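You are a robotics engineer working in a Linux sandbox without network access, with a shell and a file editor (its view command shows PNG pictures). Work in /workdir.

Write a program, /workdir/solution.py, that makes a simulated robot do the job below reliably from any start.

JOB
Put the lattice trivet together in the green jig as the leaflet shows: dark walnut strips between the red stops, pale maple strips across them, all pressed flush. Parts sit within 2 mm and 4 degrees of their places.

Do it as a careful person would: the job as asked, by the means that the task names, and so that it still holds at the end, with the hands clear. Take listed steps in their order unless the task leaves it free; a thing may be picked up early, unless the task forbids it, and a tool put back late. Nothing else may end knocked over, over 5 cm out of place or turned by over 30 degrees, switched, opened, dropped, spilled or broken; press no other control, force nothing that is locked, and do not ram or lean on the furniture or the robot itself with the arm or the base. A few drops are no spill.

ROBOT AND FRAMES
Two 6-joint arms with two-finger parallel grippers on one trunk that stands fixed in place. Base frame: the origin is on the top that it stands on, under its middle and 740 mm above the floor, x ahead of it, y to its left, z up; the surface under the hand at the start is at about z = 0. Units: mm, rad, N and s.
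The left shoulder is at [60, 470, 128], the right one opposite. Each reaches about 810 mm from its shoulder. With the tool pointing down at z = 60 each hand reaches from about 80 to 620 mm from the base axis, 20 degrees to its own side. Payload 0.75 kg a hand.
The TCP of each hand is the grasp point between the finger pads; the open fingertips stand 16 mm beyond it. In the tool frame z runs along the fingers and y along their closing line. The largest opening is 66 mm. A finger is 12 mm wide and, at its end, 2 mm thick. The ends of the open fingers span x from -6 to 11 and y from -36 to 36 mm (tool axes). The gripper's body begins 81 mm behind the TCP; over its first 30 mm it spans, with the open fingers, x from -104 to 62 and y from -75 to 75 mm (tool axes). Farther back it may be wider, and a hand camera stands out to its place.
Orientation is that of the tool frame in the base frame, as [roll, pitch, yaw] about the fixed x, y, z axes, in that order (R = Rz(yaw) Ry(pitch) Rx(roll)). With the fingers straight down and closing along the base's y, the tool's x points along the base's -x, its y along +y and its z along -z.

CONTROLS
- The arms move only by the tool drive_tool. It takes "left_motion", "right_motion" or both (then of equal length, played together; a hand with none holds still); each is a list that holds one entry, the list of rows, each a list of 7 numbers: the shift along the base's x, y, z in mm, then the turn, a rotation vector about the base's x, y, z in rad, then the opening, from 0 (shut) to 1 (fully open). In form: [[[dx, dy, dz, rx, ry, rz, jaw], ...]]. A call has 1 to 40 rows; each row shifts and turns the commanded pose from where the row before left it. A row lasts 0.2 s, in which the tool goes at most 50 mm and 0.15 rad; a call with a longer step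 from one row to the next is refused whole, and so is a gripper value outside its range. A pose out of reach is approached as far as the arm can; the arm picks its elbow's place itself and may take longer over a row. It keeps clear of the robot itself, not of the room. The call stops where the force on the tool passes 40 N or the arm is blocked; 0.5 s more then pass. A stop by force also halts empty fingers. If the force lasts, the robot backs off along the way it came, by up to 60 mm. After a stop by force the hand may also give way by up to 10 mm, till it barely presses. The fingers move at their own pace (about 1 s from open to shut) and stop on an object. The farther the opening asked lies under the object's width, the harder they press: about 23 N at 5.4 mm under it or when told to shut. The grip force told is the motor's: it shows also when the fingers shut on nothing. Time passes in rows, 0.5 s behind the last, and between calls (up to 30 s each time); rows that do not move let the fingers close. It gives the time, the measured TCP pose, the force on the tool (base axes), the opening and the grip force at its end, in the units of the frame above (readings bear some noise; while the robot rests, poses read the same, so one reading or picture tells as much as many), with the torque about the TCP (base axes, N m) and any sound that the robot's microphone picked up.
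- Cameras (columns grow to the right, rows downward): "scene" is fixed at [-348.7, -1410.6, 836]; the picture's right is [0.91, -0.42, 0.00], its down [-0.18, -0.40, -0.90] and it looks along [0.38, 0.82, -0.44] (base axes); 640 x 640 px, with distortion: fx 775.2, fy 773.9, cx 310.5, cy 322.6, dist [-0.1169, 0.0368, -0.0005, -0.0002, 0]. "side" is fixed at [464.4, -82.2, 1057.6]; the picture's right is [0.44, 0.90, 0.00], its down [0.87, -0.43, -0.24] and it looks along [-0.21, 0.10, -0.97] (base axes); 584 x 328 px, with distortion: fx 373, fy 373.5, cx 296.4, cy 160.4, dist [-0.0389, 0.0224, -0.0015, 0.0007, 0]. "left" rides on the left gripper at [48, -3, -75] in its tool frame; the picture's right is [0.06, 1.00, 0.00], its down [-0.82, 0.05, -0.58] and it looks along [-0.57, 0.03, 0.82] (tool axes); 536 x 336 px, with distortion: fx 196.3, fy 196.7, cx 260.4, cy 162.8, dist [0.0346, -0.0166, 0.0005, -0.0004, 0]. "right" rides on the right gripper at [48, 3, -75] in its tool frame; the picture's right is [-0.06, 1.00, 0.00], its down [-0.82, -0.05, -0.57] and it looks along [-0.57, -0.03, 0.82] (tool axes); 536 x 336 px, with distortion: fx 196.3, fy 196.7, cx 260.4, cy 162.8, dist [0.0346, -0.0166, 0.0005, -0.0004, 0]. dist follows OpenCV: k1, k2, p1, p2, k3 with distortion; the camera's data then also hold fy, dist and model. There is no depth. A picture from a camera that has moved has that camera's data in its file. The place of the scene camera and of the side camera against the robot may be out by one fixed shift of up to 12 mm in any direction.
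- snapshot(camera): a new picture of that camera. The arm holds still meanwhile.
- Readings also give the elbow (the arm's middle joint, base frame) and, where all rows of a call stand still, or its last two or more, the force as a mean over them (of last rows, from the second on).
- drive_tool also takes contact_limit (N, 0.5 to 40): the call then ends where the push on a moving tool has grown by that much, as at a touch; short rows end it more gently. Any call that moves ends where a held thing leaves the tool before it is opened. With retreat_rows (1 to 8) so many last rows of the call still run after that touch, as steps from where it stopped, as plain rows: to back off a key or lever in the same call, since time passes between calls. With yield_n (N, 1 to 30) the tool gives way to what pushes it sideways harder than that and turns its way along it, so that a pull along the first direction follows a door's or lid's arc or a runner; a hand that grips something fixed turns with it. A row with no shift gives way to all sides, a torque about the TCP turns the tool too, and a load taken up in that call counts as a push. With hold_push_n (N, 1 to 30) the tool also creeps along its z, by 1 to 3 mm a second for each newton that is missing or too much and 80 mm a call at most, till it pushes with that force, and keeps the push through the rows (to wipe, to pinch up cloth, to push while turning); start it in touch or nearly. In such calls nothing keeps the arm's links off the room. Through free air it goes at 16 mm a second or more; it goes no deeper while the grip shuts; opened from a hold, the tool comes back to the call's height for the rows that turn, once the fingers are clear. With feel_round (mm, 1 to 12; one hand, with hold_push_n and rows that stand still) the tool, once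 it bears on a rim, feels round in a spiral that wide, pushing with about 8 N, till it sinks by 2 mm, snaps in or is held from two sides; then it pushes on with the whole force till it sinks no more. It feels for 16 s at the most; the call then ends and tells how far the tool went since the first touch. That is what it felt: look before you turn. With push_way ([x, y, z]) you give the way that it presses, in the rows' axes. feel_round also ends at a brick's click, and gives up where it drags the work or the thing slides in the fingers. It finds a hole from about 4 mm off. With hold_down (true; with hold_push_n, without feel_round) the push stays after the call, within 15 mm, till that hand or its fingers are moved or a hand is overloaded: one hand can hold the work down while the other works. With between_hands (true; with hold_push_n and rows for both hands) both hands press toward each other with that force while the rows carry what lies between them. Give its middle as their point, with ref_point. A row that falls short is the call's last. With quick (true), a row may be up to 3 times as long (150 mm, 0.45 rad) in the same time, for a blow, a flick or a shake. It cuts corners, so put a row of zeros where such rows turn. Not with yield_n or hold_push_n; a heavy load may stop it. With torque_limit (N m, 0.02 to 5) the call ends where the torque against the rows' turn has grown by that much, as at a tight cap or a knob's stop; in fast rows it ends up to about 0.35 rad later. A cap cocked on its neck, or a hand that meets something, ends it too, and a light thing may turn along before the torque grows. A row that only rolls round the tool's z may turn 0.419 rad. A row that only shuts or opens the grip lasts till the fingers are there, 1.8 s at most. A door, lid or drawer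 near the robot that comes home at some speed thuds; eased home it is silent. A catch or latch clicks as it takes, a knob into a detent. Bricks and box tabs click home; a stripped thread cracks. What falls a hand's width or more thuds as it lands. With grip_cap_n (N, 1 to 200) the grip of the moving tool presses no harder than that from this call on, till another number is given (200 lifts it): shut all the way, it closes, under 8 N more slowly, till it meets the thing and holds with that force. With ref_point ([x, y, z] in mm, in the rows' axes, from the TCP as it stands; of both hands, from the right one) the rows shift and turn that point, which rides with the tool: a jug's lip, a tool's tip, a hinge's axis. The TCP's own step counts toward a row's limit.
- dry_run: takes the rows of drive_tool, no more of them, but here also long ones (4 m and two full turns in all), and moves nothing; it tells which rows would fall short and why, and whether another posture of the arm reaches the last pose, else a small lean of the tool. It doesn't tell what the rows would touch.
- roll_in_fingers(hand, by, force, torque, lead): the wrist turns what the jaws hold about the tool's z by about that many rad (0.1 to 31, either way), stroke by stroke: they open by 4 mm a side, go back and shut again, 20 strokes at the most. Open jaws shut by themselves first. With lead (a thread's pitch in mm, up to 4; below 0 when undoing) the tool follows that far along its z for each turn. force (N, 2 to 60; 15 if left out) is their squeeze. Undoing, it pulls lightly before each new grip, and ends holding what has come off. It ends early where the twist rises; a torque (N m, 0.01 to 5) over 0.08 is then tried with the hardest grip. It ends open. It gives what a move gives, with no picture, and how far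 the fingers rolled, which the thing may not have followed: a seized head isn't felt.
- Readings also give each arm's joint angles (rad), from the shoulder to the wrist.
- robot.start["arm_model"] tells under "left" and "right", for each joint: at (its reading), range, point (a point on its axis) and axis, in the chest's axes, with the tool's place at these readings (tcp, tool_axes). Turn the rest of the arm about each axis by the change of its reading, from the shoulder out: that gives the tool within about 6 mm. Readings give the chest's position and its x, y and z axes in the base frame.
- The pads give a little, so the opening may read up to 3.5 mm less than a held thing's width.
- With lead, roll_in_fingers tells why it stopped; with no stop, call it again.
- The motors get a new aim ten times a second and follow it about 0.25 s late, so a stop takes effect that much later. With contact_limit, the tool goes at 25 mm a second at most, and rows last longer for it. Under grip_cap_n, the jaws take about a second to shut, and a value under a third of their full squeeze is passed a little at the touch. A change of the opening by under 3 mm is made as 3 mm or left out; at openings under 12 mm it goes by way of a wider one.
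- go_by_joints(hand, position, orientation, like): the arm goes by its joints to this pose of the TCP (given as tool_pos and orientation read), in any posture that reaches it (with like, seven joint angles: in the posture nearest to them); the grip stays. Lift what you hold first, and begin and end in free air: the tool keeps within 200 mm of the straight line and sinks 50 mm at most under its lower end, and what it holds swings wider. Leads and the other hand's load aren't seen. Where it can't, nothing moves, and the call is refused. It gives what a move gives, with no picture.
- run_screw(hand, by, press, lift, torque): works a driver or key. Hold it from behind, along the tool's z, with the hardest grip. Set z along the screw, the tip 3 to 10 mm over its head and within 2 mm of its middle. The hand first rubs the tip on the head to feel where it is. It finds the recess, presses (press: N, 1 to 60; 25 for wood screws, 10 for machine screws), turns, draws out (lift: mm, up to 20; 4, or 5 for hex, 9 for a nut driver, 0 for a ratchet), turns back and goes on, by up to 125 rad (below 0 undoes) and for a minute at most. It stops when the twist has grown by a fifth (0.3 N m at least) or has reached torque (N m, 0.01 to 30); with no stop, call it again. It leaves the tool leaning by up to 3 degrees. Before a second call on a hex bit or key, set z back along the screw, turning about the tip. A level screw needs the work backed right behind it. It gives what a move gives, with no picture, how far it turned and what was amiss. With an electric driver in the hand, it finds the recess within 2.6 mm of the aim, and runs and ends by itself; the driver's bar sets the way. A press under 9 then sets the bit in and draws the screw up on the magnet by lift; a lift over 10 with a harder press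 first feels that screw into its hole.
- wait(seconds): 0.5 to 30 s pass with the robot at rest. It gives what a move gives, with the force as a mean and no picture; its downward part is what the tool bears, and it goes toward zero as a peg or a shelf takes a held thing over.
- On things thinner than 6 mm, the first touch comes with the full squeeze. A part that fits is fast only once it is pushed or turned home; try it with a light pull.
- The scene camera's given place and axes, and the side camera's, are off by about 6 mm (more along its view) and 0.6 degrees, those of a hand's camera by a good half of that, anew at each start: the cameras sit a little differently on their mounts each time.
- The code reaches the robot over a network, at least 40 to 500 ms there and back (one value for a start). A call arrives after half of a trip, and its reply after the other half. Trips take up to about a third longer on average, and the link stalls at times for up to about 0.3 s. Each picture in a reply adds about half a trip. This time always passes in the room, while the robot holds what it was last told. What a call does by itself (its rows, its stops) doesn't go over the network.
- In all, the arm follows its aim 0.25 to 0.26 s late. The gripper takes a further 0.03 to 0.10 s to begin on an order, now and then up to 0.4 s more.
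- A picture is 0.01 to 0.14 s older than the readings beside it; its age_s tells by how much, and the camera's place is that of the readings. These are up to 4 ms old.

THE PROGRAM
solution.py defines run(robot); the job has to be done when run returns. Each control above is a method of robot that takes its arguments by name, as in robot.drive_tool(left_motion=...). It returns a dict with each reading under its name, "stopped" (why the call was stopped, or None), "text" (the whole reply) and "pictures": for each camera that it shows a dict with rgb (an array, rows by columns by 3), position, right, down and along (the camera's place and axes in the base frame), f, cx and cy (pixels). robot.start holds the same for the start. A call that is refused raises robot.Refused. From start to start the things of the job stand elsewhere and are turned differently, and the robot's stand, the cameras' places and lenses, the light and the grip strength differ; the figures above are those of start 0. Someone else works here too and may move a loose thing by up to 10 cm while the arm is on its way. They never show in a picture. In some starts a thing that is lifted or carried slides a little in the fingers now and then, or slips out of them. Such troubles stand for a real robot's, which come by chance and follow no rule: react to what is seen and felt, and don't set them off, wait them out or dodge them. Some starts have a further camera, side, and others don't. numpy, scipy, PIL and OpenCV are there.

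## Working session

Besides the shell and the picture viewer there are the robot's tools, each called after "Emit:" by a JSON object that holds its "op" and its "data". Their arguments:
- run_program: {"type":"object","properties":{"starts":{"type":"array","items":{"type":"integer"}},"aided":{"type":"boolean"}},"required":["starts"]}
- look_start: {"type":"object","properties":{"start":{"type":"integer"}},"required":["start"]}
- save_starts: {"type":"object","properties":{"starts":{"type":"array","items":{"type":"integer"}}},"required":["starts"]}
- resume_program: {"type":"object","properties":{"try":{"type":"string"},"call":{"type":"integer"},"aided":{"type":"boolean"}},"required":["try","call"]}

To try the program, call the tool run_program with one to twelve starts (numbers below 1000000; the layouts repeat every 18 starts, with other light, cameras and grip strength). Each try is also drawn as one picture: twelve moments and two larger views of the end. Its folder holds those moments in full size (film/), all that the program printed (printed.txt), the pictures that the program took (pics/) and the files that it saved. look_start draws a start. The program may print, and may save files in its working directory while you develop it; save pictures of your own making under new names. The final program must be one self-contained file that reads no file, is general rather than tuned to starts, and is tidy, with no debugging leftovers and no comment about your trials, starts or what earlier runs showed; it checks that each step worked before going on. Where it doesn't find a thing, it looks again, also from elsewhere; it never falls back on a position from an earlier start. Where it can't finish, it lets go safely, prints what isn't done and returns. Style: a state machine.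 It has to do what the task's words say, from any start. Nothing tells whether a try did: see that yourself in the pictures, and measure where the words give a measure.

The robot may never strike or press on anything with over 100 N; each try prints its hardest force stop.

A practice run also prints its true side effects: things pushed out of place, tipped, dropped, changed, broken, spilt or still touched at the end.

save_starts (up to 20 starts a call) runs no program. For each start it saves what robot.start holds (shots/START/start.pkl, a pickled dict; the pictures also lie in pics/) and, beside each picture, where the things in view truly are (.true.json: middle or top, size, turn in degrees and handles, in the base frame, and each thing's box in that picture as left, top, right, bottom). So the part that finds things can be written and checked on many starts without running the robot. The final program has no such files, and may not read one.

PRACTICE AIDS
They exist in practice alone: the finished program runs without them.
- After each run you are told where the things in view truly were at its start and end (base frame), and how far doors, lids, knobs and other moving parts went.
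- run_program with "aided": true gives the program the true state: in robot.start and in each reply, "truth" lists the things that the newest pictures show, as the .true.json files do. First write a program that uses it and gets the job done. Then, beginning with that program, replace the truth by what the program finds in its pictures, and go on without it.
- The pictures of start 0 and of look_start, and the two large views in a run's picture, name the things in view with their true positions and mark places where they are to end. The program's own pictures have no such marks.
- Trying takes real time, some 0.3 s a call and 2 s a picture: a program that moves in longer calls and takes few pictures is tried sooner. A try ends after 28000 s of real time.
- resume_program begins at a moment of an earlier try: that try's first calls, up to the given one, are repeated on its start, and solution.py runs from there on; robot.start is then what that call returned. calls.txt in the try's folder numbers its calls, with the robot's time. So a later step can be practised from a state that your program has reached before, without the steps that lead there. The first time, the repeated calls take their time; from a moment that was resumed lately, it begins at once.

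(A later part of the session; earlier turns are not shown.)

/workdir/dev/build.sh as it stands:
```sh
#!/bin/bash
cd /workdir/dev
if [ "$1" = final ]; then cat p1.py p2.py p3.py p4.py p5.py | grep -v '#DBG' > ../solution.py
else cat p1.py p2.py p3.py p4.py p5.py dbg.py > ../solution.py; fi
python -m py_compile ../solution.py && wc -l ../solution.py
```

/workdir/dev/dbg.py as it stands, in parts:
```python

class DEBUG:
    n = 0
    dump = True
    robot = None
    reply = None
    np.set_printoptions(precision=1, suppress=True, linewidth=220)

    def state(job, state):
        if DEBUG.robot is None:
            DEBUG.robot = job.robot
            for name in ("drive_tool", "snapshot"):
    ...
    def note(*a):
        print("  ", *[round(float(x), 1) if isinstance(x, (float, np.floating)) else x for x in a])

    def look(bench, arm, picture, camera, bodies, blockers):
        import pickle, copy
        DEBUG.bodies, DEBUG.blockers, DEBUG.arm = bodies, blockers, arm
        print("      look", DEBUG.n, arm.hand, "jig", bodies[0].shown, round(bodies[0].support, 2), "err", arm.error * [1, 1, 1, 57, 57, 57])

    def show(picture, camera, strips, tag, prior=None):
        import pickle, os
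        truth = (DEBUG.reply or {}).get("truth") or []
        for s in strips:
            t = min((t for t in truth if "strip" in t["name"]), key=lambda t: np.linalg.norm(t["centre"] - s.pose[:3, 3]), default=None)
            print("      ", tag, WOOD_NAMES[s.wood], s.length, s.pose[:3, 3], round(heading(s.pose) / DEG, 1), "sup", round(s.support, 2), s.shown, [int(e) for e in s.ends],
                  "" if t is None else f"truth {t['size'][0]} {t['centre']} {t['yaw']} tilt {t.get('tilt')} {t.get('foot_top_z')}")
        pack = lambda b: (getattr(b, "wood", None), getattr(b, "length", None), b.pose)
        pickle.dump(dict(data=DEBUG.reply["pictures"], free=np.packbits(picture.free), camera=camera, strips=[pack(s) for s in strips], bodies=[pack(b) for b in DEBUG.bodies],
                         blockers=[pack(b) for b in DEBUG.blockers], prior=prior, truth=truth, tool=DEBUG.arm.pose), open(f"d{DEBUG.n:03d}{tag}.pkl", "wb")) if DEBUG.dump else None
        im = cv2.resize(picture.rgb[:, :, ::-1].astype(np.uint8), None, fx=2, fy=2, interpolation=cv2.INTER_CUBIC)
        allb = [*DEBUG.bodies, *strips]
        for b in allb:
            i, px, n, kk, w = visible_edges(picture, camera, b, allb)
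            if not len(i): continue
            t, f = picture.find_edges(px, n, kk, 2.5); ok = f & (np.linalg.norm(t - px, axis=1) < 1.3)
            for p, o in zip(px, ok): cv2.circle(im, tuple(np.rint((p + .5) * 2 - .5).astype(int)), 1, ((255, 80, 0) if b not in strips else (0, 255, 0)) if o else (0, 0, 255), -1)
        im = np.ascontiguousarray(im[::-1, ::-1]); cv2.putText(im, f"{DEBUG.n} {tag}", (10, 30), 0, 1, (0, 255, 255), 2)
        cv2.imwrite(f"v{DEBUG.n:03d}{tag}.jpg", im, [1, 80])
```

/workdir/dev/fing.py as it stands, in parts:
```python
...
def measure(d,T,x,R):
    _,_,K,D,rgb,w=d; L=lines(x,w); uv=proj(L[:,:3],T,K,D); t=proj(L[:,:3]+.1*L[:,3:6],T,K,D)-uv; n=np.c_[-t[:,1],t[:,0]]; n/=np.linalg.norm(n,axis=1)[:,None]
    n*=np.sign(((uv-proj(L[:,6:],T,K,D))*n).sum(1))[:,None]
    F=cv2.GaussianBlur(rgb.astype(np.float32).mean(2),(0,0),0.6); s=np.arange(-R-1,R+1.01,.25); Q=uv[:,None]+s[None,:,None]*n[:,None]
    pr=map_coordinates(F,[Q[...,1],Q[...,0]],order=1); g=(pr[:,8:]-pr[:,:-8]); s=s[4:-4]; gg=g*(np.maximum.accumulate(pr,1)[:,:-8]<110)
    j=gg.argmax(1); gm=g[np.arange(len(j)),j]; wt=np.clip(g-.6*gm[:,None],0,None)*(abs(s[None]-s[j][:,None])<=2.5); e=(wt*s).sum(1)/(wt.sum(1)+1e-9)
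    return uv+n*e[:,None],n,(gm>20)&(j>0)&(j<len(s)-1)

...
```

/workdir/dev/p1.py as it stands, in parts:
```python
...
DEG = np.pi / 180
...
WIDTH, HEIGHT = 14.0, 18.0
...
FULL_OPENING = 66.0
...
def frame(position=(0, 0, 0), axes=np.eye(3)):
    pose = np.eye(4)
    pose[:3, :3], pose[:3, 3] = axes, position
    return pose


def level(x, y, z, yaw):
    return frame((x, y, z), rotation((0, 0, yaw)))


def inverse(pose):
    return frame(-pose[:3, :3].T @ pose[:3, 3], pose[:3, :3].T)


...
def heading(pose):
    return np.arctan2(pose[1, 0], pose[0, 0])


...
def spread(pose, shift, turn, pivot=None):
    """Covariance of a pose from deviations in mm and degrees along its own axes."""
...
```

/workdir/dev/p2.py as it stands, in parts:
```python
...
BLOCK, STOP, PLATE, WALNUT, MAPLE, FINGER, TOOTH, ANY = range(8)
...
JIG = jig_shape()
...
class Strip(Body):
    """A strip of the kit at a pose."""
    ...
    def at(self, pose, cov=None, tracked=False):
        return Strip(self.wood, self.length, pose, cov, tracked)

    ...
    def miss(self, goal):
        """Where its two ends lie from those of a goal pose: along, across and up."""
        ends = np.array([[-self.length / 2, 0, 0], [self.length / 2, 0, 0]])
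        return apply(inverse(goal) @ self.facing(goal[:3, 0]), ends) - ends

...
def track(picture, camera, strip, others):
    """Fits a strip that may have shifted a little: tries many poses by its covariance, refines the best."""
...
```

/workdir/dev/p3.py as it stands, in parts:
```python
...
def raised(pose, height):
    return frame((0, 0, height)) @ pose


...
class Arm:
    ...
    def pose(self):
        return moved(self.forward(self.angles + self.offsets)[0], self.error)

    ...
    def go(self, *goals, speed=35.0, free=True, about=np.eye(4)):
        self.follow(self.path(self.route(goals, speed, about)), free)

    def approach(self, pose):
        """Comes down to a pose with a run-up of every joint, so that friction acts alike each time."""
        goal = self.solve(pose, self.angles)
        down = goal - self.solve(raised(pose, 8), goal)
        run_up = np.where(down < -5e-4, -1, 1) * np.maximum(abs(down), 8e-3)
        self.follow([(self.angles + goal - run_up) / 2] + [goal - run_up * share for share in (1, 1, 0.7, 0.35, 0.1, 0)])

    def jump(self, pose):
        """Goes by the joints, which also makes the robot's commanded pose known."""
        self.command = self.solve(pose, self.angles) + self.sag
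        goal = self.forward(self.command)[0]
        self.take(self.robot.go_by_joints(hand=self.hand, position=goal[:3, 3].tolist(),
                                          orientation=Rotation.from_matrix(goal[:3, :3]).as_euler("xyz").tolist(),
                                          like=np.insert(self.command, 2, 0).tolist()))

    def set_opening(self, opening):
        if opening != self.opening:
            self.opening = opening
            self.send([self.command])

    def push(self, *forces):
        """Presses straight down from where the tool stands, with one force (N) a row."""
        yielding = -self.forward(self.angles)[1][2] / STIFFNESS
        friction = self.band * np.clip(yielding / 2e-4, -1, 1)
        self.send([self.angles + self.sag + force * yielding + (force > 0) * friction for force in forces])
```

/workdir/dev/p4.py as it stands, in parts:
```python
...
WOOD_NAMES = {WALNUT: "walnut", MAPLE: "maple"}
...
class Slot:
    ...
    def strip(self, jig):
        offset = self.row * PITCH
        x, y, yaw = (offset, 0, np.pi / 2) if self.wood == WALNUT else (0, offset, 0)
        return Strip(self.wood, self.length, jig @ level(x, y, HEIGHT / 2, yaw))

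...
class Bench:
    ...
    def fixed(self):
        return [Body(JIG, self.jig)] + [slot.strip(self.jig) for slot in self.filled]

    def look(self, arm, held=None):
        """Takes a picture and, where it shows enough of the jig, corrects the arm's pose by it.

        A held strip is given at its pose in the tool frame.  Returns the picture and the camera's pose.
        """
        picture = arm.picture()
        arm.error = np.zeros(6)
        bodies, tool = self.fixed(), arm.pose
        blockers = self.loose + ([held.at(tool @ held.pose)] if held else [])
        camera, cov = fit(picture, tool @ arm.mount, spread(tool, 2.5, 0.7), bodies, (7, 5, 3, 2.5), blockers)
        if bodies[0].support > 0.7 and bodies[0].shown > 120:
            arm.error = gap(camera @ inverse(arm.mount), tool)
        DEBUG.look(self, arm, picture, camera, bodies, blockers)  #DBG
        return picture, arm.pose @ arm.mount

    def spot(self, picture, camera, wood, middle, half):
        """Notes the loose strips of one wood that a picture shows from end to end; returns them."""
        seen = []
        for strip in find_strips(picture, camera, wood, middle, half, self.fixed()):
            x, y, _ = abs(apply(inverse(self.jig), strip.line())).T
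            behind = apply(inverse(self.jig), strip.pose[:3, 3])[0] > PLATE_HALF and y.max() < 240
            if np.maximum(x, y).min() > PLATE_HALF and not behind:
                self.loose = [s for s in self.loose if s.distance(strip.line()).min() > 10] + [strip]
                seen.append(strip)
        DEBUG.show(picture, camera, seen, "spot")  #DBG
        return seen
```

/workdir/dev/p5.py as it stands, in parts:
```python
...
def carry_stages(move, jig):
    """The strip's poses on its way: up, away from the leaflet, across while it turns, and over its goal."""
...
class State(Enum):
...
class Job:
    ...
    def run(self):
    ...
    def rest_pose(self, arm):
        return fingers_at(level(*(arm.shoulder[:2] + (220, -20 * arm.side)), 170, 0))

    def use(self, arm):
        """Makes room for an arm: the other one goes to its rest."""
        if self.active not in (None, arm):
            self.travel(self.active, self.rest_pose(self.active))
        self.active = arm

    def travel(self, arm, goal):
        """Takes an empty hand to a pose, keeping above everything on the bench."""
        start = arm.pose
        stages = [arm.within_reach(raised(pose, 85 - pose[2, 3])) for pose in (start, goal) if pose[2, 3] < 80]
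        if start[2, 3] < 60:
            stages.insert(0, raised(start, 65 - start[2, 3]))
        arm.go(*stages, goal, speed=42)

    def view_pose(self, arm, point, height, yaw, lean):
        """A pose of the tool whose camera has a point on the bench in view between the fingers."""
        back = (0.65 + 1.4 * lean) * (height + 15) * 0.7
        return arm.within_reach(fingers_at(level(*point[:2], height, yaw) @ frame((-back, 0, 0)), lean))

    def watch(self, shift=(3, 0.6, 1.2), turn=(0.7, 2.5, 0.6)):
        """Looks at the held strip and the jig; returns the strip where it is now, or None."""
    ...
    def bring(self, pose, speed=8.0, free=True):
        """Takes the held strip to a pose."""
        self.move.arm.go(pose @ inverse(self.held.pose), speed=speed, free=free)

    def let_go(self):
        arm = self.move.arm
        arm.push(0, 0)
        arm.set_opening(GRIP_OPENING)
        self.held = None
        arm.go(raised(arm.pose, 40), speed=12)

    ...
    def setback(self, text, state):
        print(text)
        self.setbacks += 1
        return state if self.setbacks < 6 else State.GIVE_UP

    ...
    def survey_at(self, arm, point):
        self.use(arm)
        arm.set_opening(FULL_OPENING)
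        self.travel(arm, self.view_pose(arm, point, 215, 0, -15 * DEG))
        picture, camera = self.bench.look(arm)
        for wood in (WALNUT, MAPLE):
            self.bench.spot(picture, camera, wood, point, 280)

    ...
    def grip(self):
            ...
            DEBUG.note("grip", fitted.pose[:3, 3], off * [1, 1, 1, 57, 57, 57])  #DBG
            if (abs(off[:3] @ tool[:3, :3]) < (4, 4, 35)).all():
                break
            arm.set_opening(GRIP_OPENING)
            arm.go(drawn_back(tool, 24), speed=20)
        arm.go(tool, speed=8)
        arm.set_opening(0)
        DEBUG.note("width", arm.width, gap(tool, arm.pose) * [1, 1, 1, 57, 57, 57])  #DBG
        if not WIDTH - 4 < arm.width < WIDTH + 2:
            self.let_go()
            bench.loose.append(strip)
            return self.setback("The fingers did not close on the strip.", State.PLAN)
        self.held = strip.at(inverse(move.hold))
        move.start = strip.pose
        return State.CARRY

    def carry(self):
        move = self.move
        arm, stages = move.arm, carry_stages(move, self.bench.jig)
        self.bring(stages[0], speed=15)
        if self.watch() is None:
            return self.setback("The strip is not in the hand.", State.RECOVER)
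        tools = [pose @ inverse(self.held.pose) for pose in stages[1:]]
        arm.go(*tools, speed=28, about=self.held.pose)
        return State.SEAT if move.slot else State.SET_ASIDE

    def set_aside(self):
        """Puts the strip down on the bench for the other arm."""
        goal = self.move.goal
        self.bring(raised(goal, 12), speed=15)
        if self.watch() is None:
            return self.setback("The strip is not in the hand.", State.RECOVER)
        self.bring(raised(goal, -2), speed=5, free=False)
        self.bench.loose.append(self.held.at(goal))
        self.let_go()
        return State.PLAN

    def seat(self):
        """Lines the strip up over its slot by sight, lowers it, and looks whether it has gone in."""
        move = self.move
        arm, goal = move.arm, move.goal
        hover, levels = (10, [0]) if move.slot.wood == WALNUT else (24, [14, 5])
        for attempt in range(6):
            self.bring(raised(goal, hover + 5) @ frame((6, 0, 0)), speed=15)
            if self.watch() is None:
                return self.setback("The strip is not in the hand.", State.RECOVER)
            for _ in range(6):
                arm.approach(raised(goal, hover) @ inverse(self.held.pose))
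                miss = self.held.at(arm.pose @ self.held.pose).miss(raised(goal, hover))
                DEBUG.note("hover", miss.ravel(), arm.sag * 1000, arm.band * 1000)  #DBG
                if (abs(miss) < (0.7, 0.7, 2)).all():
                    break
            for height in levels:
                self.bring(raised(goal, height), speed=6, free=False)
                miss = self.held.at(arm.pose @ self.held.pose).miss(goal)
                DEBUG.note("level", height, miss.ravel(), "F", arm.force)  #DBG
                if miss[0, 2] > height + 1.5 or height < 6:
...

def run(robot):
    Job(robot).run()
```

View /workdir/tmp/a.png

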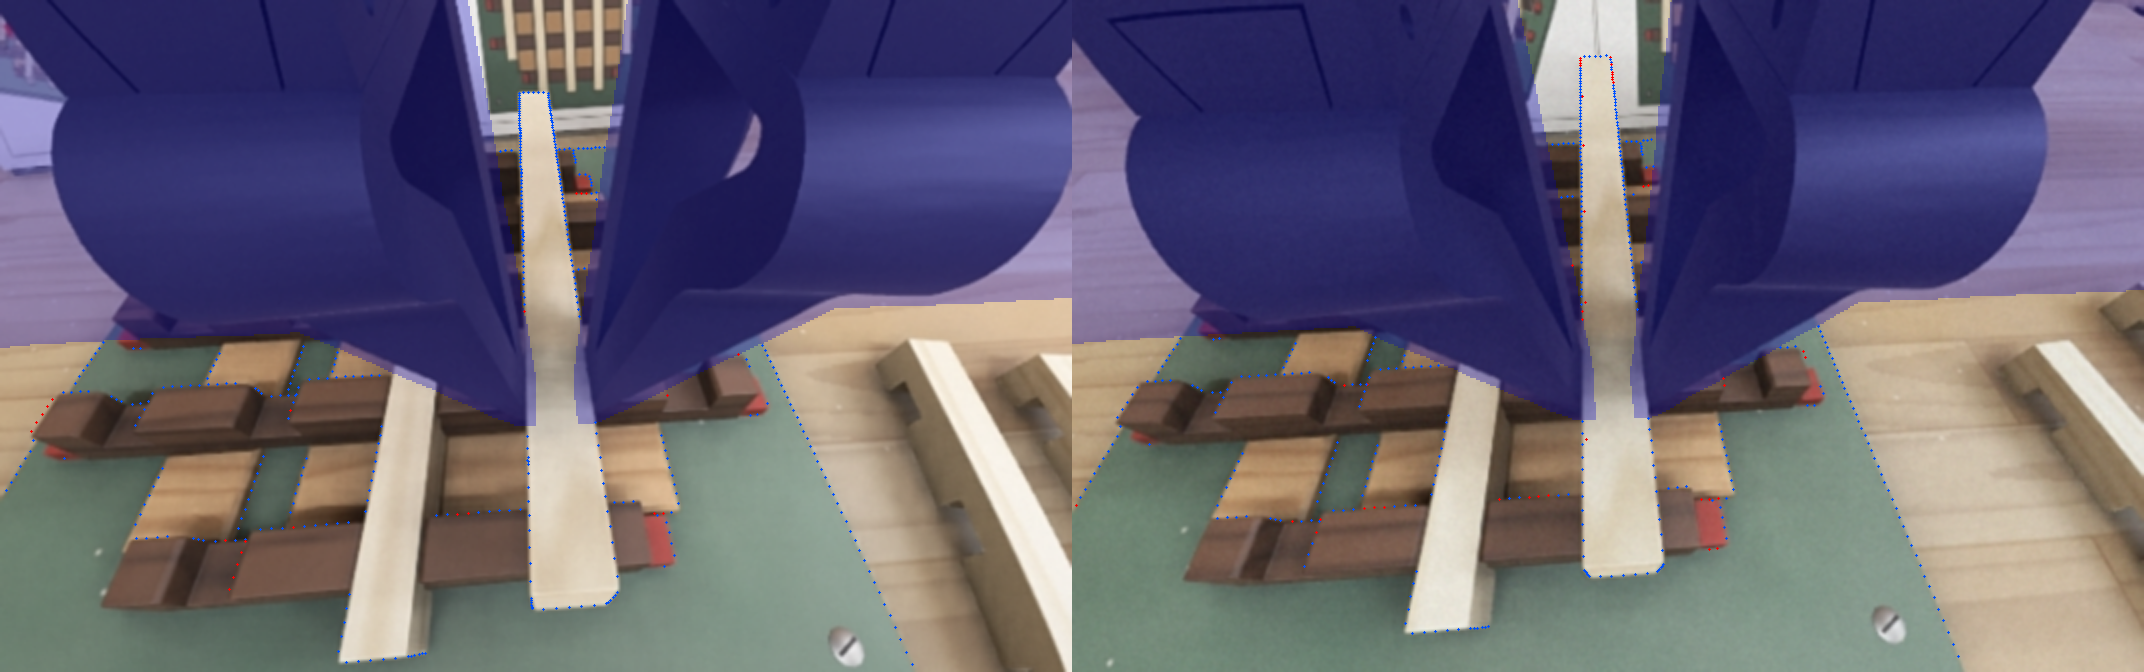

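```bash
cd /workdir/dev && python - <<'EOF'
s=open('p4.py').read()
s=s.replace('''        return Strip(self.wood, self.length, jig @ level(x, y, HEIGHT / 2, yaw))''','''        return Strip(self.wood, self.length, jig @ level(x, y, HEIGHT / 2, yaw), tracked=True)''')
s=s.replace('''        if bodies[0].support > 0.7 and bodies[0].shown > 120:''','''        if bodies[0].support > 0.7 and bodies[0].shown > 45:''')
s=s.replace('''    def spot(self,''','''    def measure(self, picture, camera, slot):
        """The strip in a slot as a picture shows it, or None if it isn't to be seen there."""
        wanted = slot.strip(self.jig)
        others = [body for body in self.fixed() if not np.allclose(body.pose, wanted.pose) or body.shape is JIG]
        for shift, turn in (((0.3, 0.8, 2), (1, 1.5, 0.5)), ((4, 3, 3), (3, 2, 2))):
            strip = track(picture, camera, wanted.at(wanted.pose, spread(wanted.pose, shift, turn)), others)
            DEBUG.show(picture, camera, [strip], f"slot{slot.wood}{slot.row:+d}")  #DBG
            if strip.support > 0.72 and strip.shown > 25:
                return strip
        return None

    def spot(self,''')
open('p4.py','w').write(s)

s=open('p5.py').read()
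a=s.index('    def carry('); b=s.index('def run(robot)')
s=s[:a]+'''    def carry(self):
        move = self.move
        arm = move.arm
        now = arm.pose @ self.held.pose
        move.start = level(*now[:3, 3], heading(now))
        first, *stages = (pose @ inverse(self.held.pose) for pose in carry_stages(move, self.bench.jig))
        arm.go(first, speed=15)
        arm.go(*stages, speed=28, about=self.held.pose)
        if not self.is_holding():
            return self.setback("The strip has left the hand.", State.RECOVER)
        return State.SEAT if move.slot else State.SET_ASIDE

    def set_aside(self):
        """Puts the strip down on the bench."""
        arm, goal = self.move.arm, self.move.goal
        self.bring(raised(goal, 8), speed=15)
        self.bring(raised(goal, -1), speed=5, free=False)
        arm.push(2, 4)
        self.bench.loose.append(self.held.at(goal))
        self.let_go()
        return State.PLAN

    def seat(self):
        """Lines the strip up over its slot by sight, lowers it, and looks whether it has gone in."""
        move = self.move
        arm, goal = move.arm, move.goal
        walnut = move.slot.wood == WALNUT
        hover = 10 if walnut else 24
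        for _ in range(8):
            # A little aside from the slot, no edge of the jig lies close behind the strip's end.
            self.bring(raised(goal, hover + 5) @ frame((6, 0, 0)), speed=15)
            if self.watch() is None:
                return self.setback("The strip is not in the hand as it was.", State.RECOVER)
            self.line_up(raised(goal, hover))
            for height in (0,) if walnut else (14, 5):
                self.bring(raised(goal, height), speed=6, free=False)
                DEBUG.note("level", height, self.felt_miss(goal).ravel(), "F", arm.force)  #DBG
                if self.felt_miss(goal)[0, 2] > height + 4:
                    break
            arm.push(4, 8, 8)
            DEBUG.note("pushed", self.felt_miss(goal).ravel(), "F", arm.force)  #DBG
            if not walnut and self.felt_miss(goal)[0, 2] < 6:
                for force in (12, 18):
                    arm.push(force / 2, force, force)
                    DEBUG.note("pushed", self.felt_miss(goal).ravel(), "F", arm.force)  #DBG
            strip = self.watch((0.2, 0.1, 0.3), (0.1, 1.5, 0.1))
            if strip is not None:
                DEBUG.note("down", move.slot.wood, strip.miss(goal).ravel(), "F", arm.force)  #DBG
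            if strip is not None and (strip.miss(goal)[:, 2] < (1.8 if walnut else (2.5, 5))).all():
                self.let_go()
                return State.CHECK
            arm.go(raised(arm.pose, hover - self.felt_miss(goal)[:, 2].min()), speed=10)
        return State.GIVE_UP

    def check(self):
        """Looks whether the strip has stayed in its slot now that it is let go."""
        move, bench = self.move, self.bench
        picture, camera = bench.look(move.arm)
        strip = bench.measure(picture, camera, move.slot)
        if strip is not None:
            DEBUG.note("check", move.slot.wood, strip.miss(move.goal).ravel())  #DBG
        bench.filled.append(move.slot)
        self.setbacks = 0
        return State.PLAN

    def inspect(self):
        bench = self.bench
        for arm, yaw in ((self.arms[1], 0), (self.arms[1], 60), (self.arms[0], -60)):
            self.use(arm)
            arm.set_opening(FULL_OPENING)
            self.travel(arm, self.view_pose(arm, bench.jig[:3, 3], 100, yaw * DEG, 0))
            picture, camera = bench.look(arm)
            for slot in bench.filled:
                strip = bench.measure(picture, camera, slot)
                DEBUG.note("inspect", str(slot), None if strip is None else strip.miss(slot.strip(bench.jig).pose).ravel())  #DBG
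        self.travel(self.active, self.rest_pose(self.active))
        print("done")
        return State.DONE

    def recover(self):
        """After a stop or a loss: lifts the hand, then carries on with the strip or looks for it."""
        arm = self.active
        DEBUG.note("RECOVER", arm.hand, arm.width, arm.pose[:3, 3], arm.force)  #DBG
        if self.held and self.is_holding():
            arm.go(raised(arm.pose, 25), speed=12, free=False)
            arm.jump(arm.pose)
            return self.setback("Going on with the strip.", State.CARRY)
        place = (arm.pose @ self.held.pose if self.held else arm.pose)[:3, 3]
        self.held = None
        arm.go(raised(arm.pose, 50), speed=12, free=False)
        arm.jump(arm.pose)
        self.survey_at(arm, place)
        return self.setback("Going on without a strip.", State.PLAN)

    def give_up(self):
        print("not done")
        return State.DONE


'''+s[b:]
s=s.replace('''    def let_go(self):''','''    def is_holding(self):
        return WIDTH - 4 < self.move.arm.width < WIDTH + 2

    def felt_miss(self, goal):
        """Where the held strip's ends lie from those of a goal pose, by the arm's readings."""
        return self.held.at(self.move.arm.pose @ self.held.pose).miss(goal)

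    def line_up(self, pose):
        """Approaches a pose of the held strip again and again, till it is met closely."""
        for _ in range(6):
            self.move.arm.approach(pose @ inverse(self.held.pose))
            DEBUG.note("hover", self.felt_miss(pose).ravel())  #DBG
            if (abs(self.felt_miss(pose)) < (0.9, 0.7, 2)).all():
                break

    def let_go(self):''')
s=s.replace("        if not WIDTH - 4 < arm.width < WIDTH + 2:","        if not self.is_holding():")
open('p5.py','w').write(s)

s=open('dbg.py').read()
s=s.replace('''

class DEBUG:''','''

_print, _log = print, open("log.txt", "w")
def print(*a, loud=True):
    _print(*a, file=_log, flush=True)
    if loud and not str(a[0]).startswith((" ", "==")): _print(*a)


class DEBUG:''')
s=s.replace('if "strip" in t["name"])','if WOOD_NAMES[s.wood] in t["name"])')
s=s.replace("        allb = [*DEBUG.bodies, *strips]\n","        allb = [*[b for b in DEBUG.bodies if not (tag.startswith('slot') and b.shape is strips[0].shape and np.linalg.norm(b.pose[:3, 3] - strips[0].pose[:3, 3]) < 15)], *strips]\n")
s=s.replace('''"jig", bodies[0].shown, round(bodies[0].support, 2),''','''[(b.shown, round(b.support, 2)) for b in bodies if b.shown > 15],''')
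open('dbg.py','w').write(s)
EOF
./build.sh
```

```text
1394 ../solution.py
```

Emit:
{"op": "run_program", "data": {"starts": [20,29,36,37,39,41], "aided": true}}

```text
start 20: the program ran to its end; ended at 326 s after 177 calls; force stops 0; side effects: trivet walnut2 is still touched; picture: runs/014_start20/film.png
truly, at the start (base frame, mm): long walnut strip middle [188.0, 138.0, 9.0], turned 10.0 degrees; long walnut strip middle [276.0, 240.0, 9.0], turned -5.0 degrees; long walnut strip middle [226.0, 282.0, 9.0], turned -1.0 degrees; short walnut strip middle [212.0, 198.0, 9.0], turned 1.0 degrees; short walnut strip middle [304.0, 324.0, 9.0], turned 11.0 degrees; long maple strip middle [143.0, -183.0, 9.0], turned -10.0 degrees; long maple strip middle [267.0, -279.0, 9.0], turned 0.0 degrees; long maple strip middle [208.0, -340.0, 9.0], turned 0.0 degrees; short maple strip middle [175.0, -237.0, 9.0], turned -6.0 degrees; short maple strip middle [340.0, -470.0, 9.0], turned -120.0 degrees; leaflet middle [517.0, 42.0, 133.0], turned -86.0 degrees; buffing cloth middle [290.0, 515.0, 21.0], its own corners [[301.0, 512.0, 1.0], [313.0, 589.0, 1.0], [217.0, 529.0, 1.0], [255.0, 395.0, 10.0]], 19% lying open
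truly, at the end (base frame, mm): long walnut strip middle [314.0, -22.0, 33.0], turned -90.0 degrees; long walnut strip middle [271.0, -20.0, 21.0], turned -90.0 degrees; long walnut strip middle [229.0, -20.0, 21.0], turned -90.0 degrees; short walnut strip middle [212.0, 198.0, 9.0], turned 1.0 degrees; short walnut strip middle [304.0, 324.0, 9.0], turned 11.0 degrees; long maple strip middle [143.0, -183.0, 9.0], turned -10.0 degrees; long maple strip middle [267.0, -279.0, 9.0], turned 0.0 degrees; long maple strip middle [208.0, -340.0, 9.0], turned 0.0 degrees; short maple strip middle [175.0, -237.0, 9.0], turned -6.0 degrees; short maple strip middle [340.0, -470.0, 9.0], turned -120.0 degrees; leaflet middle [517.0, 42.0, 133.0], turned -86.0 degrees; tread board middle [146.0, -736.0, 9.0], turned -1.0 degrees
CARRY: stopped in row 6 (left hand): the held thing left the tool; the commanded pose is now the measured one
Going on without a strip.
A strip is missing; searching the bench.
not done

start 29: the program ran to its end; ended at 606 s after 330 calls; force stops 0; side effects: none; picture: runs/014_start29/film.png
truly, at the start (base frame, mm): long walnut strip middle [298.0, 96.0, 9.0], turned -173.0 degrees; long walnut strip middle [286.0, 191.0, 9.0], turned 178.0 degrees; long walnut strip middle [363.0, 234.0, 9.0], turned 177.0 degrees; short walnut strip middle [296.0, 146.0, 9.0], turned 4.0 degrees; short walnut strip middle [391.0, 315.0, 9.0], turned 17.0 degrees; long maple strip middle [321.0, -236.0, 9.0], turned 0.0 degrees; long maple strip middle [212.0, -336.0, 9.0], turned 1.0 degrees; long maple strip middle [267.0, -405.0, 9.0], turned -17.0 degrees; short maple strip middle [228.0, -277.0, 9.0], turned 5.0 degrees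; short maple strip middle [408.0, -511.0, 9.0], turned 152.0 degrees; leaflet middle [567.0, -61.0, 133.0], turned -89.0 degrees; buffing cloth middle [340.0, 465.0, 21.0], its own corners [[351.0, 462.0, 1.0], [363.0, 539.0, 1.0], [267.0, 479.0, 1.0], [305.0, 345.0, 10.0]], 19% lying open
truly, at the end (base frame, mm): long walnut strip middle [279.0, -70.0, 21.0], turned 90.0 degrees; long walnut strip middle [321.0, -70.0, 21.0], turned 90.0 degrees; long walnut strip middle [363.0, -70.0, 21.0], turned 90.0 degrees; short walnut strip middle [237.0, -70.0, 21.0], turned -90.0 degrees; short walnut strip middle [405.0, -70.0, 21.0], turned -90.0 degrees; long maple strip middle [321.0, -70.0, 21.0], turned 0.0 degrees; long maple strip middle [321.0, -28.0, 21.0], turned -180.0 degrees; long maple strip middle [321.0, -112.0, 21.0], turned -180.0 degrees; short maple strip middle [320.0, 14.0, 21.0], turned 0.0 degrees; short maple strip middle [322.0, -154.0, 21.0], turned -180.0 degrees; buffing cloth middle [340.0, 465.0, 21.0], its own corners [[351.0, 462.0, 1.0], [363.0, 539.0, 1.0], [267.0, 479.0, 1.0], [305.0, 345.0, 10.0]], 19% lying open; tread board middle [196.0, -786.0, 9.0], turned -1.0 degrees; cork rubbing block middle [466.0, 810.0, 25.0], turned -70.0 degrees
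The strip is no longer where it was.
A strip is missing; searching the bench.
done

start 36: the program ran to its end; ended at 237 s after 153 calls; force stops 0; side effects: none; picture: runs/014_start36/film.png
truly, at the start (base frame, mm): long walnut strip middle [330.0, 139.0, 9.0], turned 0.0 degrees; long walnut strip middle [330.0, 232.0, 9.0], turned 5.0 degrees; long walnut strip middle [351.0, 292.0, 9.0], turned -1.0 degrees; short walnut strip middle [324.0, 174.0, 9.0], turned -3.0 degrees; short walnut strip middle [354.0, 354.0, 9.0], turned -9.0 degrees; long maple strip middle [328.0, -174.0, 9.0], turned 1.0 degrees; long maple strip middle [368.0, -265.0, 9.0], turned 5.0 degrees; long maple strip middle [314.0, -329.0, 9.0], turned 2.0 degrees; short maple strip middle [250.0, -223.0, 9.0], turned -180.0 degrees; short maple strip middle [253.0, -429.0, 9.0], turned 129.0 degrees; leaflet middle [616.0, 21.0, 133.0], turned -86.0 degrees; buffing cloth middle [390.0, 515.0, 21.0], its own corners [[401.0, 512.0, 1.0], [413.0, 589.0, 1.0], [316.0, 529.0, 1.0], [355.0, 395.0, 10.0]], 19% lying open
truly, at the end (base frame, mm): long walnut strip middle [329.0, -20.0, 21.0], turned -90.0 degrees; long walnut strip middle [413.0, -19.0, 21.0], turned -90.0 degrees; long walnut strip middle [371.0, -19.0, 21.0], turned -90.0 degrees; short walnut strip middle [286.0, -20.0, 21.0], turned -90.0 degrees; short walnut strip middle [354.0, 354.0, 9.0], turned -9.0 degrees; long maple strip middle [328.0, -174.0, 9.0], turned 1.0 degrees; long maple strip middle [368.0, -265.0, 9.0], turned 5.0 degrees; long maple strip middle [314.0, -329.0, 9.0], turned 2.0 degrees; short maple strip middle [250.0, -223.0, 9.0], turned -180.0 degrees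; short maple strip middle [253.0, -429.0, 9.0], turned 129.0 degrees; buffing cloth middle [390.0, 515.0, 21.0], its own corners [[401.0, 512.0, 1.0], [413.0, 589.0, 1.0], [316.0, 529.0, 1.0], [355.0, 395.0, 10.0]], 19% lying open; tread board middle [246.0, -736.0, 9.0], turned 0.0 degrees
The strip is no longer where it was.
The strip is no longer where it was.
The strip is no longer where it was.
The strip is no longer where it was.
The strip is no longer where it was.
The strip is no longer where it was.
not done

start 37: the program ran to its end; ended at 406 s after 254 calls; force stops 0; side effects: none; picture: runs/014_start37/film.png
truly, at the start (base frame, mm): long walnut strip middle [412.0, 144.0, 9.0], turned 1.0 degrees; long walnut strip middle [402.0, 230.0, 9.0], turned 2.0 degrees; long walnut strip middle [338.0, 289.0, 9.0], turned -2.0 degrees; short walnut strip middle [324.0, 179.0, 9.0], turned -2.0 degrees; short walnut strip middle [428.0, 343.0, 9.0], turned 11.0 degrees; long maple strip middle [231.0, -164.0, 9.0], turned -10.0 degrees; long maple strip middle [371.0, -288.0, 9.0], turned 0.0 degrees; long maple strip middle [359.0, -321.0, 9.0], turned 0.0 degrees; short maple strip middle [427.0, -186.0, 9.0], turned -11.0 degrees; short maple strip middle [268.0, -394.0, 9.0], turned 4.0 degrees; leaflet middle [631.0, -3.0, 133.0], turned -89.0 degrees; buffing cloth middle [390.0, 515.0, 21.0], its own corners [[401.0, 512.0, 1.0], [413.0, 589.0, 1.0], [317.0, 529.0, 1.0], [355.0, 395.0, 10.0]], 19% lying open
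truly, at the end (base frame, mm): long walnut strip middle [371.0, -20.0, 21.0], turned -90.0 degrees; long walnut strip middle [329.0, -20.0, 21.0], turned -90.0 degrees; long walnut strip middle [413.0, -20.0, 21.0], turned -90.0 degrees; short walnut strip middle [287.0, -20.0, 21.0], turned -90.0 degrees; short walnut strip middle [455.0, -20.0, 21.0], turned -90.0 degrees; long maple strip middle [231.0, -164.0, 9.0], turned -10.0 degrees; long maple strip middle [370.0, -20.0, 21.0], turned 0.0 degrees; long maple strip middle [371.0, -62.0, 21.0], turned 0.0 degrees; short maple strip middle [427.0, -186.0, 9.0], turned -11.0 degrees; short maple strip middle [268.0, -394.0, 9.0], turned 4.0 degrees; buffing cloth middle [390.0, 515.0, 21.0], its own corners [[401.0, 512.0, 1.0], [413.0, 589.0, 1.0], [317.0, 529.0, 1.0], [355.0, 395.0, 10.0]], 19% lying open
A strip is missing; searching the bench.
A strip is missing; searching the bench.
A strip is missing; searching the bench.
A strip is missing; searching the bench.
A strip is missing; searching the bench.
A strip is missing; searching the bench.
not done

start 39: the program ran to its end; ended at 409 s after 231 calls; force stops 3, the hardest at 44 N; side effects: none; picture: runs/014_start39/film.png
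truly, at the start (base frame, mm): long walnut strip middle [366.0, 39.0, 9.0], turned 0.0 degrees; long walnut strip middle [403.0, 137.0, 9.0], turned -1.0 degrees; long walnut strip middle [333.0, 191.0, 9.0], turned 3.0 degrees; short walnut strip middle [393.0, 89.0, 9.0], turned -6.0 degrees; short walnut strip middle [478.0, 258.0, 9.0], turned -1.0 degrees; long maple strip middle [301.0, -275.0, 9.0], turned -11.0 degrees; long maple strip middle [344.0, -386.0, 9.0], turned -2.0 degrees; long maple strip middle [407.0, -451.0, 9.0], turned -12.0 degrees; short maple strip middle [302.0, -347.0, 9.0], turned 2.0 degrees; short maple strip middle [417.0, -584.0, 9.0], turned -143.0 degrees; leaflet middle [622.0, -125.0, 133.0], turned -90.0 degrees; buffing cloth middle [390.0, 415.0, 21.0], its own corners [[401.0, 412.0, 1.0], [413.0, 489.0, 1.0], [317.0, 429.0, 1.0], [355.0, 295.0, 10.0]], 19% lying open
truly, at the end (base frame, mm): long walnut strip middle [395.0, -105.0, 23.0], turned 95.0 degrees; long walnut strip middle [329.0, -120.0, 21.0], turned -90.0 degrees; long walnut strip middle [371.0, -120.0, 21.0], turned -90.0 degrees; short walnut strip middle [393.0, 89.0, 9.0], turned -6.0 degrees; short walnut strip middle [478.0, 258.0, 9.0], turned -1.0 degrees; long maple strip middle [301.0, -275.0, 9.0], turned -11.0 degrees; long maple strip middle [344.0, -386.0, 9.0], turned -2.0 degrees; long maple strip middle [407.0, -451.0, 9.0], turned -12.0 degrees; short maple strip middle [302.0, -347.0, 9.0], turned 2.0 degrees; short maple strip middle [417.0, -584.0, 9.0], turned -143.0 degrees; buffing cloth middle [390.0, 415.0, 21.0], its own corners [[401.0, 412.0, 1.0], [413.0, 489.0, 1.0], [317.0, 429.0, 1.0], [355.0, 295.0, 10.0]], 19%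 lying open; cork rubbing block middle [516.0, 760.0, 25.0], turned -70.0 degrees
SEAT: stopped in row 7 (right hand): the held thing left the tool; the commanded pose is now the measured one
Going on without a strip.
SEAT: stopped in row 7 (right hand): the force on the tool passed its limit at 43 N (the readings are from after the stop); the commanded pose is now the measured one
Going on with the strip.
SEAT: stopped in row 7 (right hand): the force on the tool passed its limit at 40 N (the readings are from after the stop); the commanded pose is now the measured one
Going on with the strip.
SEAT: stopped in row 7 (right hand): the force on the tool passed its limit at 44 N (the readings are from after the stop); the commanded pose is now the measured one
Going on with the strip.
A strip is missing; searching the bench.
A strip is missing; searching the bench.
A strip is missing; searching the bench.
A strip is missing; searching the bench.
A strip is missing; searching the bench.
A strip is missing; searching the bench.
not done

start 41: the program ran to its end; ended at 583 s after 373 calls; force stops 0; side effects: none; picture: runs/014_start41/film.png
truly, at the start (base frame, mm): long walnut strip middle [384.0, 206.0, 9.0], turned 177.0 degrees; long walnut strip middle [360.0, 293.0, 9.0], turned 1.0 degrees; long walnut strip middle [428.0, 348.0, 9.0], turned 0.0 degrees; short walnut strip middle [334.0, 257.0, 9.0], turned -4.0 degrees; short walnut strip middle [433.0, 434.0, 9.0], turned 10.0 degrees; long maple strip middle [367.0, -134.0, 9.0], turned 0.0 degrees; long maple strip middle [381.0, -220.0, 9.0], turned -4.0 degrees; long maple strip middle [348.0, -301.0, 9.0], turned -4.0 degrees; short maple strip middle [457.0, -181.0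, 9.0], turned 0.0 degrees; short maple strip middle [363.0, -406.0, 9.0], turned -24.0 degrees; leaflet middle [627.0, 73.0, 133.0], turned -91.0 degrees; buffing cloth middle [390.0, 565.0, 21.0], its own corners [[401.0, 562.0, 1.0], [413.0, 639.0, 1.0], [317.0, 579.0, 1.0], [355.0, 445.0, 10.0]], 19% lying open
truly, at the end (base frame, mm): long walnut strip middle [371.0, 30.0, 21.0], turned 90.0 degrees; long walnut strip middle [329.0, 30.0, 21.0], turned -90.0 degrees; long walnut strip middle [413.0, 30.0, 21.0], turned -90.0 degrees; short walnut strip middle [286.0, 30.0, 21.0], turned -90.0 degrees; short walnut strip middle [455.0, 30.0, 21.0], turned -90.0 degrees; long maple strip middle [371.0, -12.0, 21.0], turned 0.0 degrees; long maple strip middle [371.0, 72.0, 21.0], turned 180.0 degrees; long maple strip middle [371.0, 30.0, 21.0], turned 0.0 degrees; short maple strip middle [371.0, 114.0, 21.0], turned 180.0 degrees; short maple strip middle [371.0, -54.0, 21.0], turned 0.0 degrees; buffing cloth middle [390.0, 565.0, 21.0], its own corners [[401.0, 562.0, 1.0], [413.0, 639.0, 1.0], [317.0, 579.0, 1.0], [355.0, 445.0, 10.0]], 19% lying open; tread board middle [246.0, -686.0, 9.0], turned -1.0 degrees; leg board middle [301.0, -855.0, 60.0], turned -92.0 degrees
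done
```

```bash
cd /workdir/runs; grep -n -B8 -A14 "RECOVER t" 014_start20/log.txt | cut -c1-190 | head -60; echo; grep -E -B14 -A3 "left the tool" 014_start39/log.txt | cut -c1-190; grep -E -B9 -A2 "passed its limit" 014_start39/log.txt | cut -c1-190 | head -30
```

```text
55-       grip walnut 208.0 [225.5 280.4  10.1] -0.1 sup 0.93 188 [1, 1] truth 208.0 [226.0, 282.0, 9.0] -1.0 tilt 0 [0.0, 18.0]
56-   grip [225.5 280.4  10.1] [  7.5  29.3 -82.    0.9   0.9   0.2]
57-      look 19 left [] err [0. 0. 0. 0. 0. 0.]
58-       grip walnut 208.0 [227.4 280.1  10. ] -0.6 sup 0.9 183 [1, 1] truth 208.0 [226.0, 282.0, 9.0] -1.0 tilt 0 [0.0, 18.0]
59-   grip [227.4 280.1  10. ] [  0.7   0.2 -23.2   0.2  -0.1  -0.3]
60-   width 12.9 [ 0.3  0.7 -0.7  0.  -0.2  0.4]
61-== CARRY t=120.0 pic=19
62-CARRY: stopped in row 6 (left hand): the held thing left the tool; the commanded pose is now the measured one
63:== RECOVER t=122.5 pic=19
64-   RECOVER left 0.0 [166.9 281.4  67.8] [-0.2  2.8 -0.2]
65-      look 20 left [(367, 0.95), (27, 0.96)] err [-0.9 -0.4 -2.  -0.3  0.1 -0.1]
66-       spot walnut 208.0 [223.7 281.5   6.4] -1.0 sup 1.0 186 [1, 1] truth 208.0 [223.0, 283.0, 9.0] -1.0 tilt 0 [0.0, 18.0]
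67-       spot walnut 124.0 [304.8 322.7   7.2] 11.5 sup 1.0 132 [1, 1] truth 124.0 [304.0, 324.0, 9.0] 11.0 tilt 0 [0.0, 18.0]
68-       spot walnut 124.0 [213.5 196.7   7.6] 1.5 sup 1.0 107 [1, 1] truth 124.0 [212.0, 198.0, 9.0] 1.0 tilt 0 [0.0, 18.0]
69-Going on without a strip.
70-== PLAN t=130.3 pic=20
71-   move left 0.3 long walnut strip in row -1 [223.7 281.5   6.4] -1.0 [230.3 -21.6  21. ] -89.8 [-60.    0.   15.5]
72-== GRIP t=130.3 pic=20
73-      look 21 left [(108, 0.96)] err [-1.  -0.6 -0.5  0.3  0.3  0.2]
74-       grip walnut 208.0 [222.4 280.8   8.8] -0.7 sup 0.95 188 [1, 1] truth 208.0 [223.0, 283.0, 9.0] -1.0 tilt 0 [0.0, 18.0]
75-   grip [222.4 280.8   8.8] [  3.4  31.  -78.3  -0.3  -0.5  -0.3]
76-      look 22 left [] err [0. 0. 0. 0. 0. 0.]
77-       grip walnut 208.0 [224.  280.9   9.7] -1.2 sup 0.9 183 [1, 1] truth 208.0 [223.0, 283.0, 9.0] -1.0 tilt 0 [0.0, 18.0]

       grip walnut 208.0 [365.7  34.2   7.9] -0.1 sup 0.91 198 [1, 1] truth 208.0 [366.0, 39.0, 9.0] 0.0 tilt 0 [0.0, 18.0]
   grip [365.7  34.2   7.9] [ 33.3   3.  -71.9   0.3  -0.8   0.2]
      look 14 right [(240, 0.75)] err [ 3.   2.1  0.8 -0.6  0.5 -1.1]
       grip walnut 208.0 [366.4  35.1   8.1] -1.0 sup 0.91 179 [1, 1] truth 208.0 [366.0, 39.0, 9.0] 0.0 tilt 0 [0.0, 18.0]
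   grip [366.4  35.1   8.1] [  3.    0.1 -22.4   0.8   0.1   0.1]
   width 12.9 [ 0.7 -1.6 -0.1 -0.  -0.2 -0. ]
== CARRY t=68.3 pic=14
== SEAT t=75.8 pic=14
      look 15 right [(305, 0.95)] err [-0.2  0.2  0.5 -0.2  0.2  0.1]
       held walnut 208.0 [ 366.1 -120.4   34.7] 90.8 sup 0.87 141 [1, 0] truth 208.0 [368.0, -116.0, 34.0] 91.0 tilt 1 [25.0, 44.0]
   inhand [-1.4 -0.5 -0.2  0.3 -1.3  0.4]
   hover [ 0.5 -0.5  0.3  0.5 -1.   0.6]
   hover [ 0.6 -0.1 -1.2  0.6  0.8 -0.9]
   hover [ 0.3 -0.9  0.3  0.3 -1.4  0.6]
SEAT: stopped in row 7 (right hand): the held thing left the tool; the commanded pose is now the measured one
== RECOVER t=86.8 pic=15
   RECOVER right 0.0 [ 372.1 -187.7   50.6] [2.6 1.5 3.6]
      look 16 right [(1036, 0.93)] err [ 0.  -0.1  0.2  0.  -0.  -0. ]
== CARRY t=179.3 pic=25
== SEAT t=184.1 pic=25
      look 26 right [(329, 0.9), (39, 0.92)] err [-0.2  0.2  1.  -0.3  0.2 -0. ]
       held walnut 208.0 [ 371.7 -121.5   42.6] 89.2 sup 0.81 157 [1, 0] truth 208.0 [373.0, -116.0, 43.0] -91.0 tilt 0 [34.0, 52.0]
   inhand [ 0.9  0.1  0.3 -0.3 -0.5  0.1]
   hover [ 4.9 -1.6 10.4  4.9  0.7 13.5]
   hover [ 5.1 -2.1  9.9  5.  -0.1 13.8]
   hover [ 5.4 -3.1  9.4  5.3 -0.2 13.3]
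   hover [ 5.4 -3.2  9.4  5.4 -1.7 12.9]
SEAT: stopped in row 7 (right hand): the force on the tool passed its limit at 43 N (the readings are from after the stop); the commanded pose is now the measured one
== RECOVER t=196.4 pic=26
   RECOVER right 12.9 [ 371.9 -179.1   58.3] [0.9 0.2 3.4]
Going on with the strip.
== CARRY t=198.1 pic=26
== SEAT t=201.4 pic=26
      look 27 right [(317, 0.94), (38, 0.92)] err [-0.1  0.2  1.1 -0.3  0.2 -0. ]
       held walnut 208.0 [ 376.1 -121.1   42.9] 89.5 sup 0.83 158 [1, 0] truth 208.0 [378.0, -116.0, 43.0] -90.0 tilt 1 [33.0, 53.0]
   inhand [ 0.2 -0.3 -1.4  0.6 -0.5  0.2]
SEAT: stopped in row 7 (right hand): the force on the tool passed its limit at 40 N (the readings are from after the stop); the commanded pose is now the measured one
== RECOVER t=205.4 pic=27
   RECOVER right 12.9 [ 371.7 -183.8   58.4] [0.4 0.4 4.4]
Going on with the strip.
== CARRY t=207.1 pic=27
== SEAT t=210.4 pic=27
      look 28 right [(318, 0.92), (39, 0.88)] err [-0.  -0.   0.9 -0.3  0.2 -0. ]
       held walnut 208.0 [ 375.7 -120.7   42.6] 89.0 sup 0.87 175 [1, 0] truth 208.0 [377.0, -115.0, 43.0] -91.0 tilt 1 [34.0, 52.0]
   inhand [ 0.  -0.3  0.1  0.6 -0.   0.2]
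   hover [-0.1 -3.7 10.5 -0.1 -4.3 12.8]
SEAT: stopped in row 7 (right hand): the force on the tool passed its limit at 44 N (the readings are from after the stop); the commanded pose is now the measured one
== RECOVER t=216.2 pic=28
```

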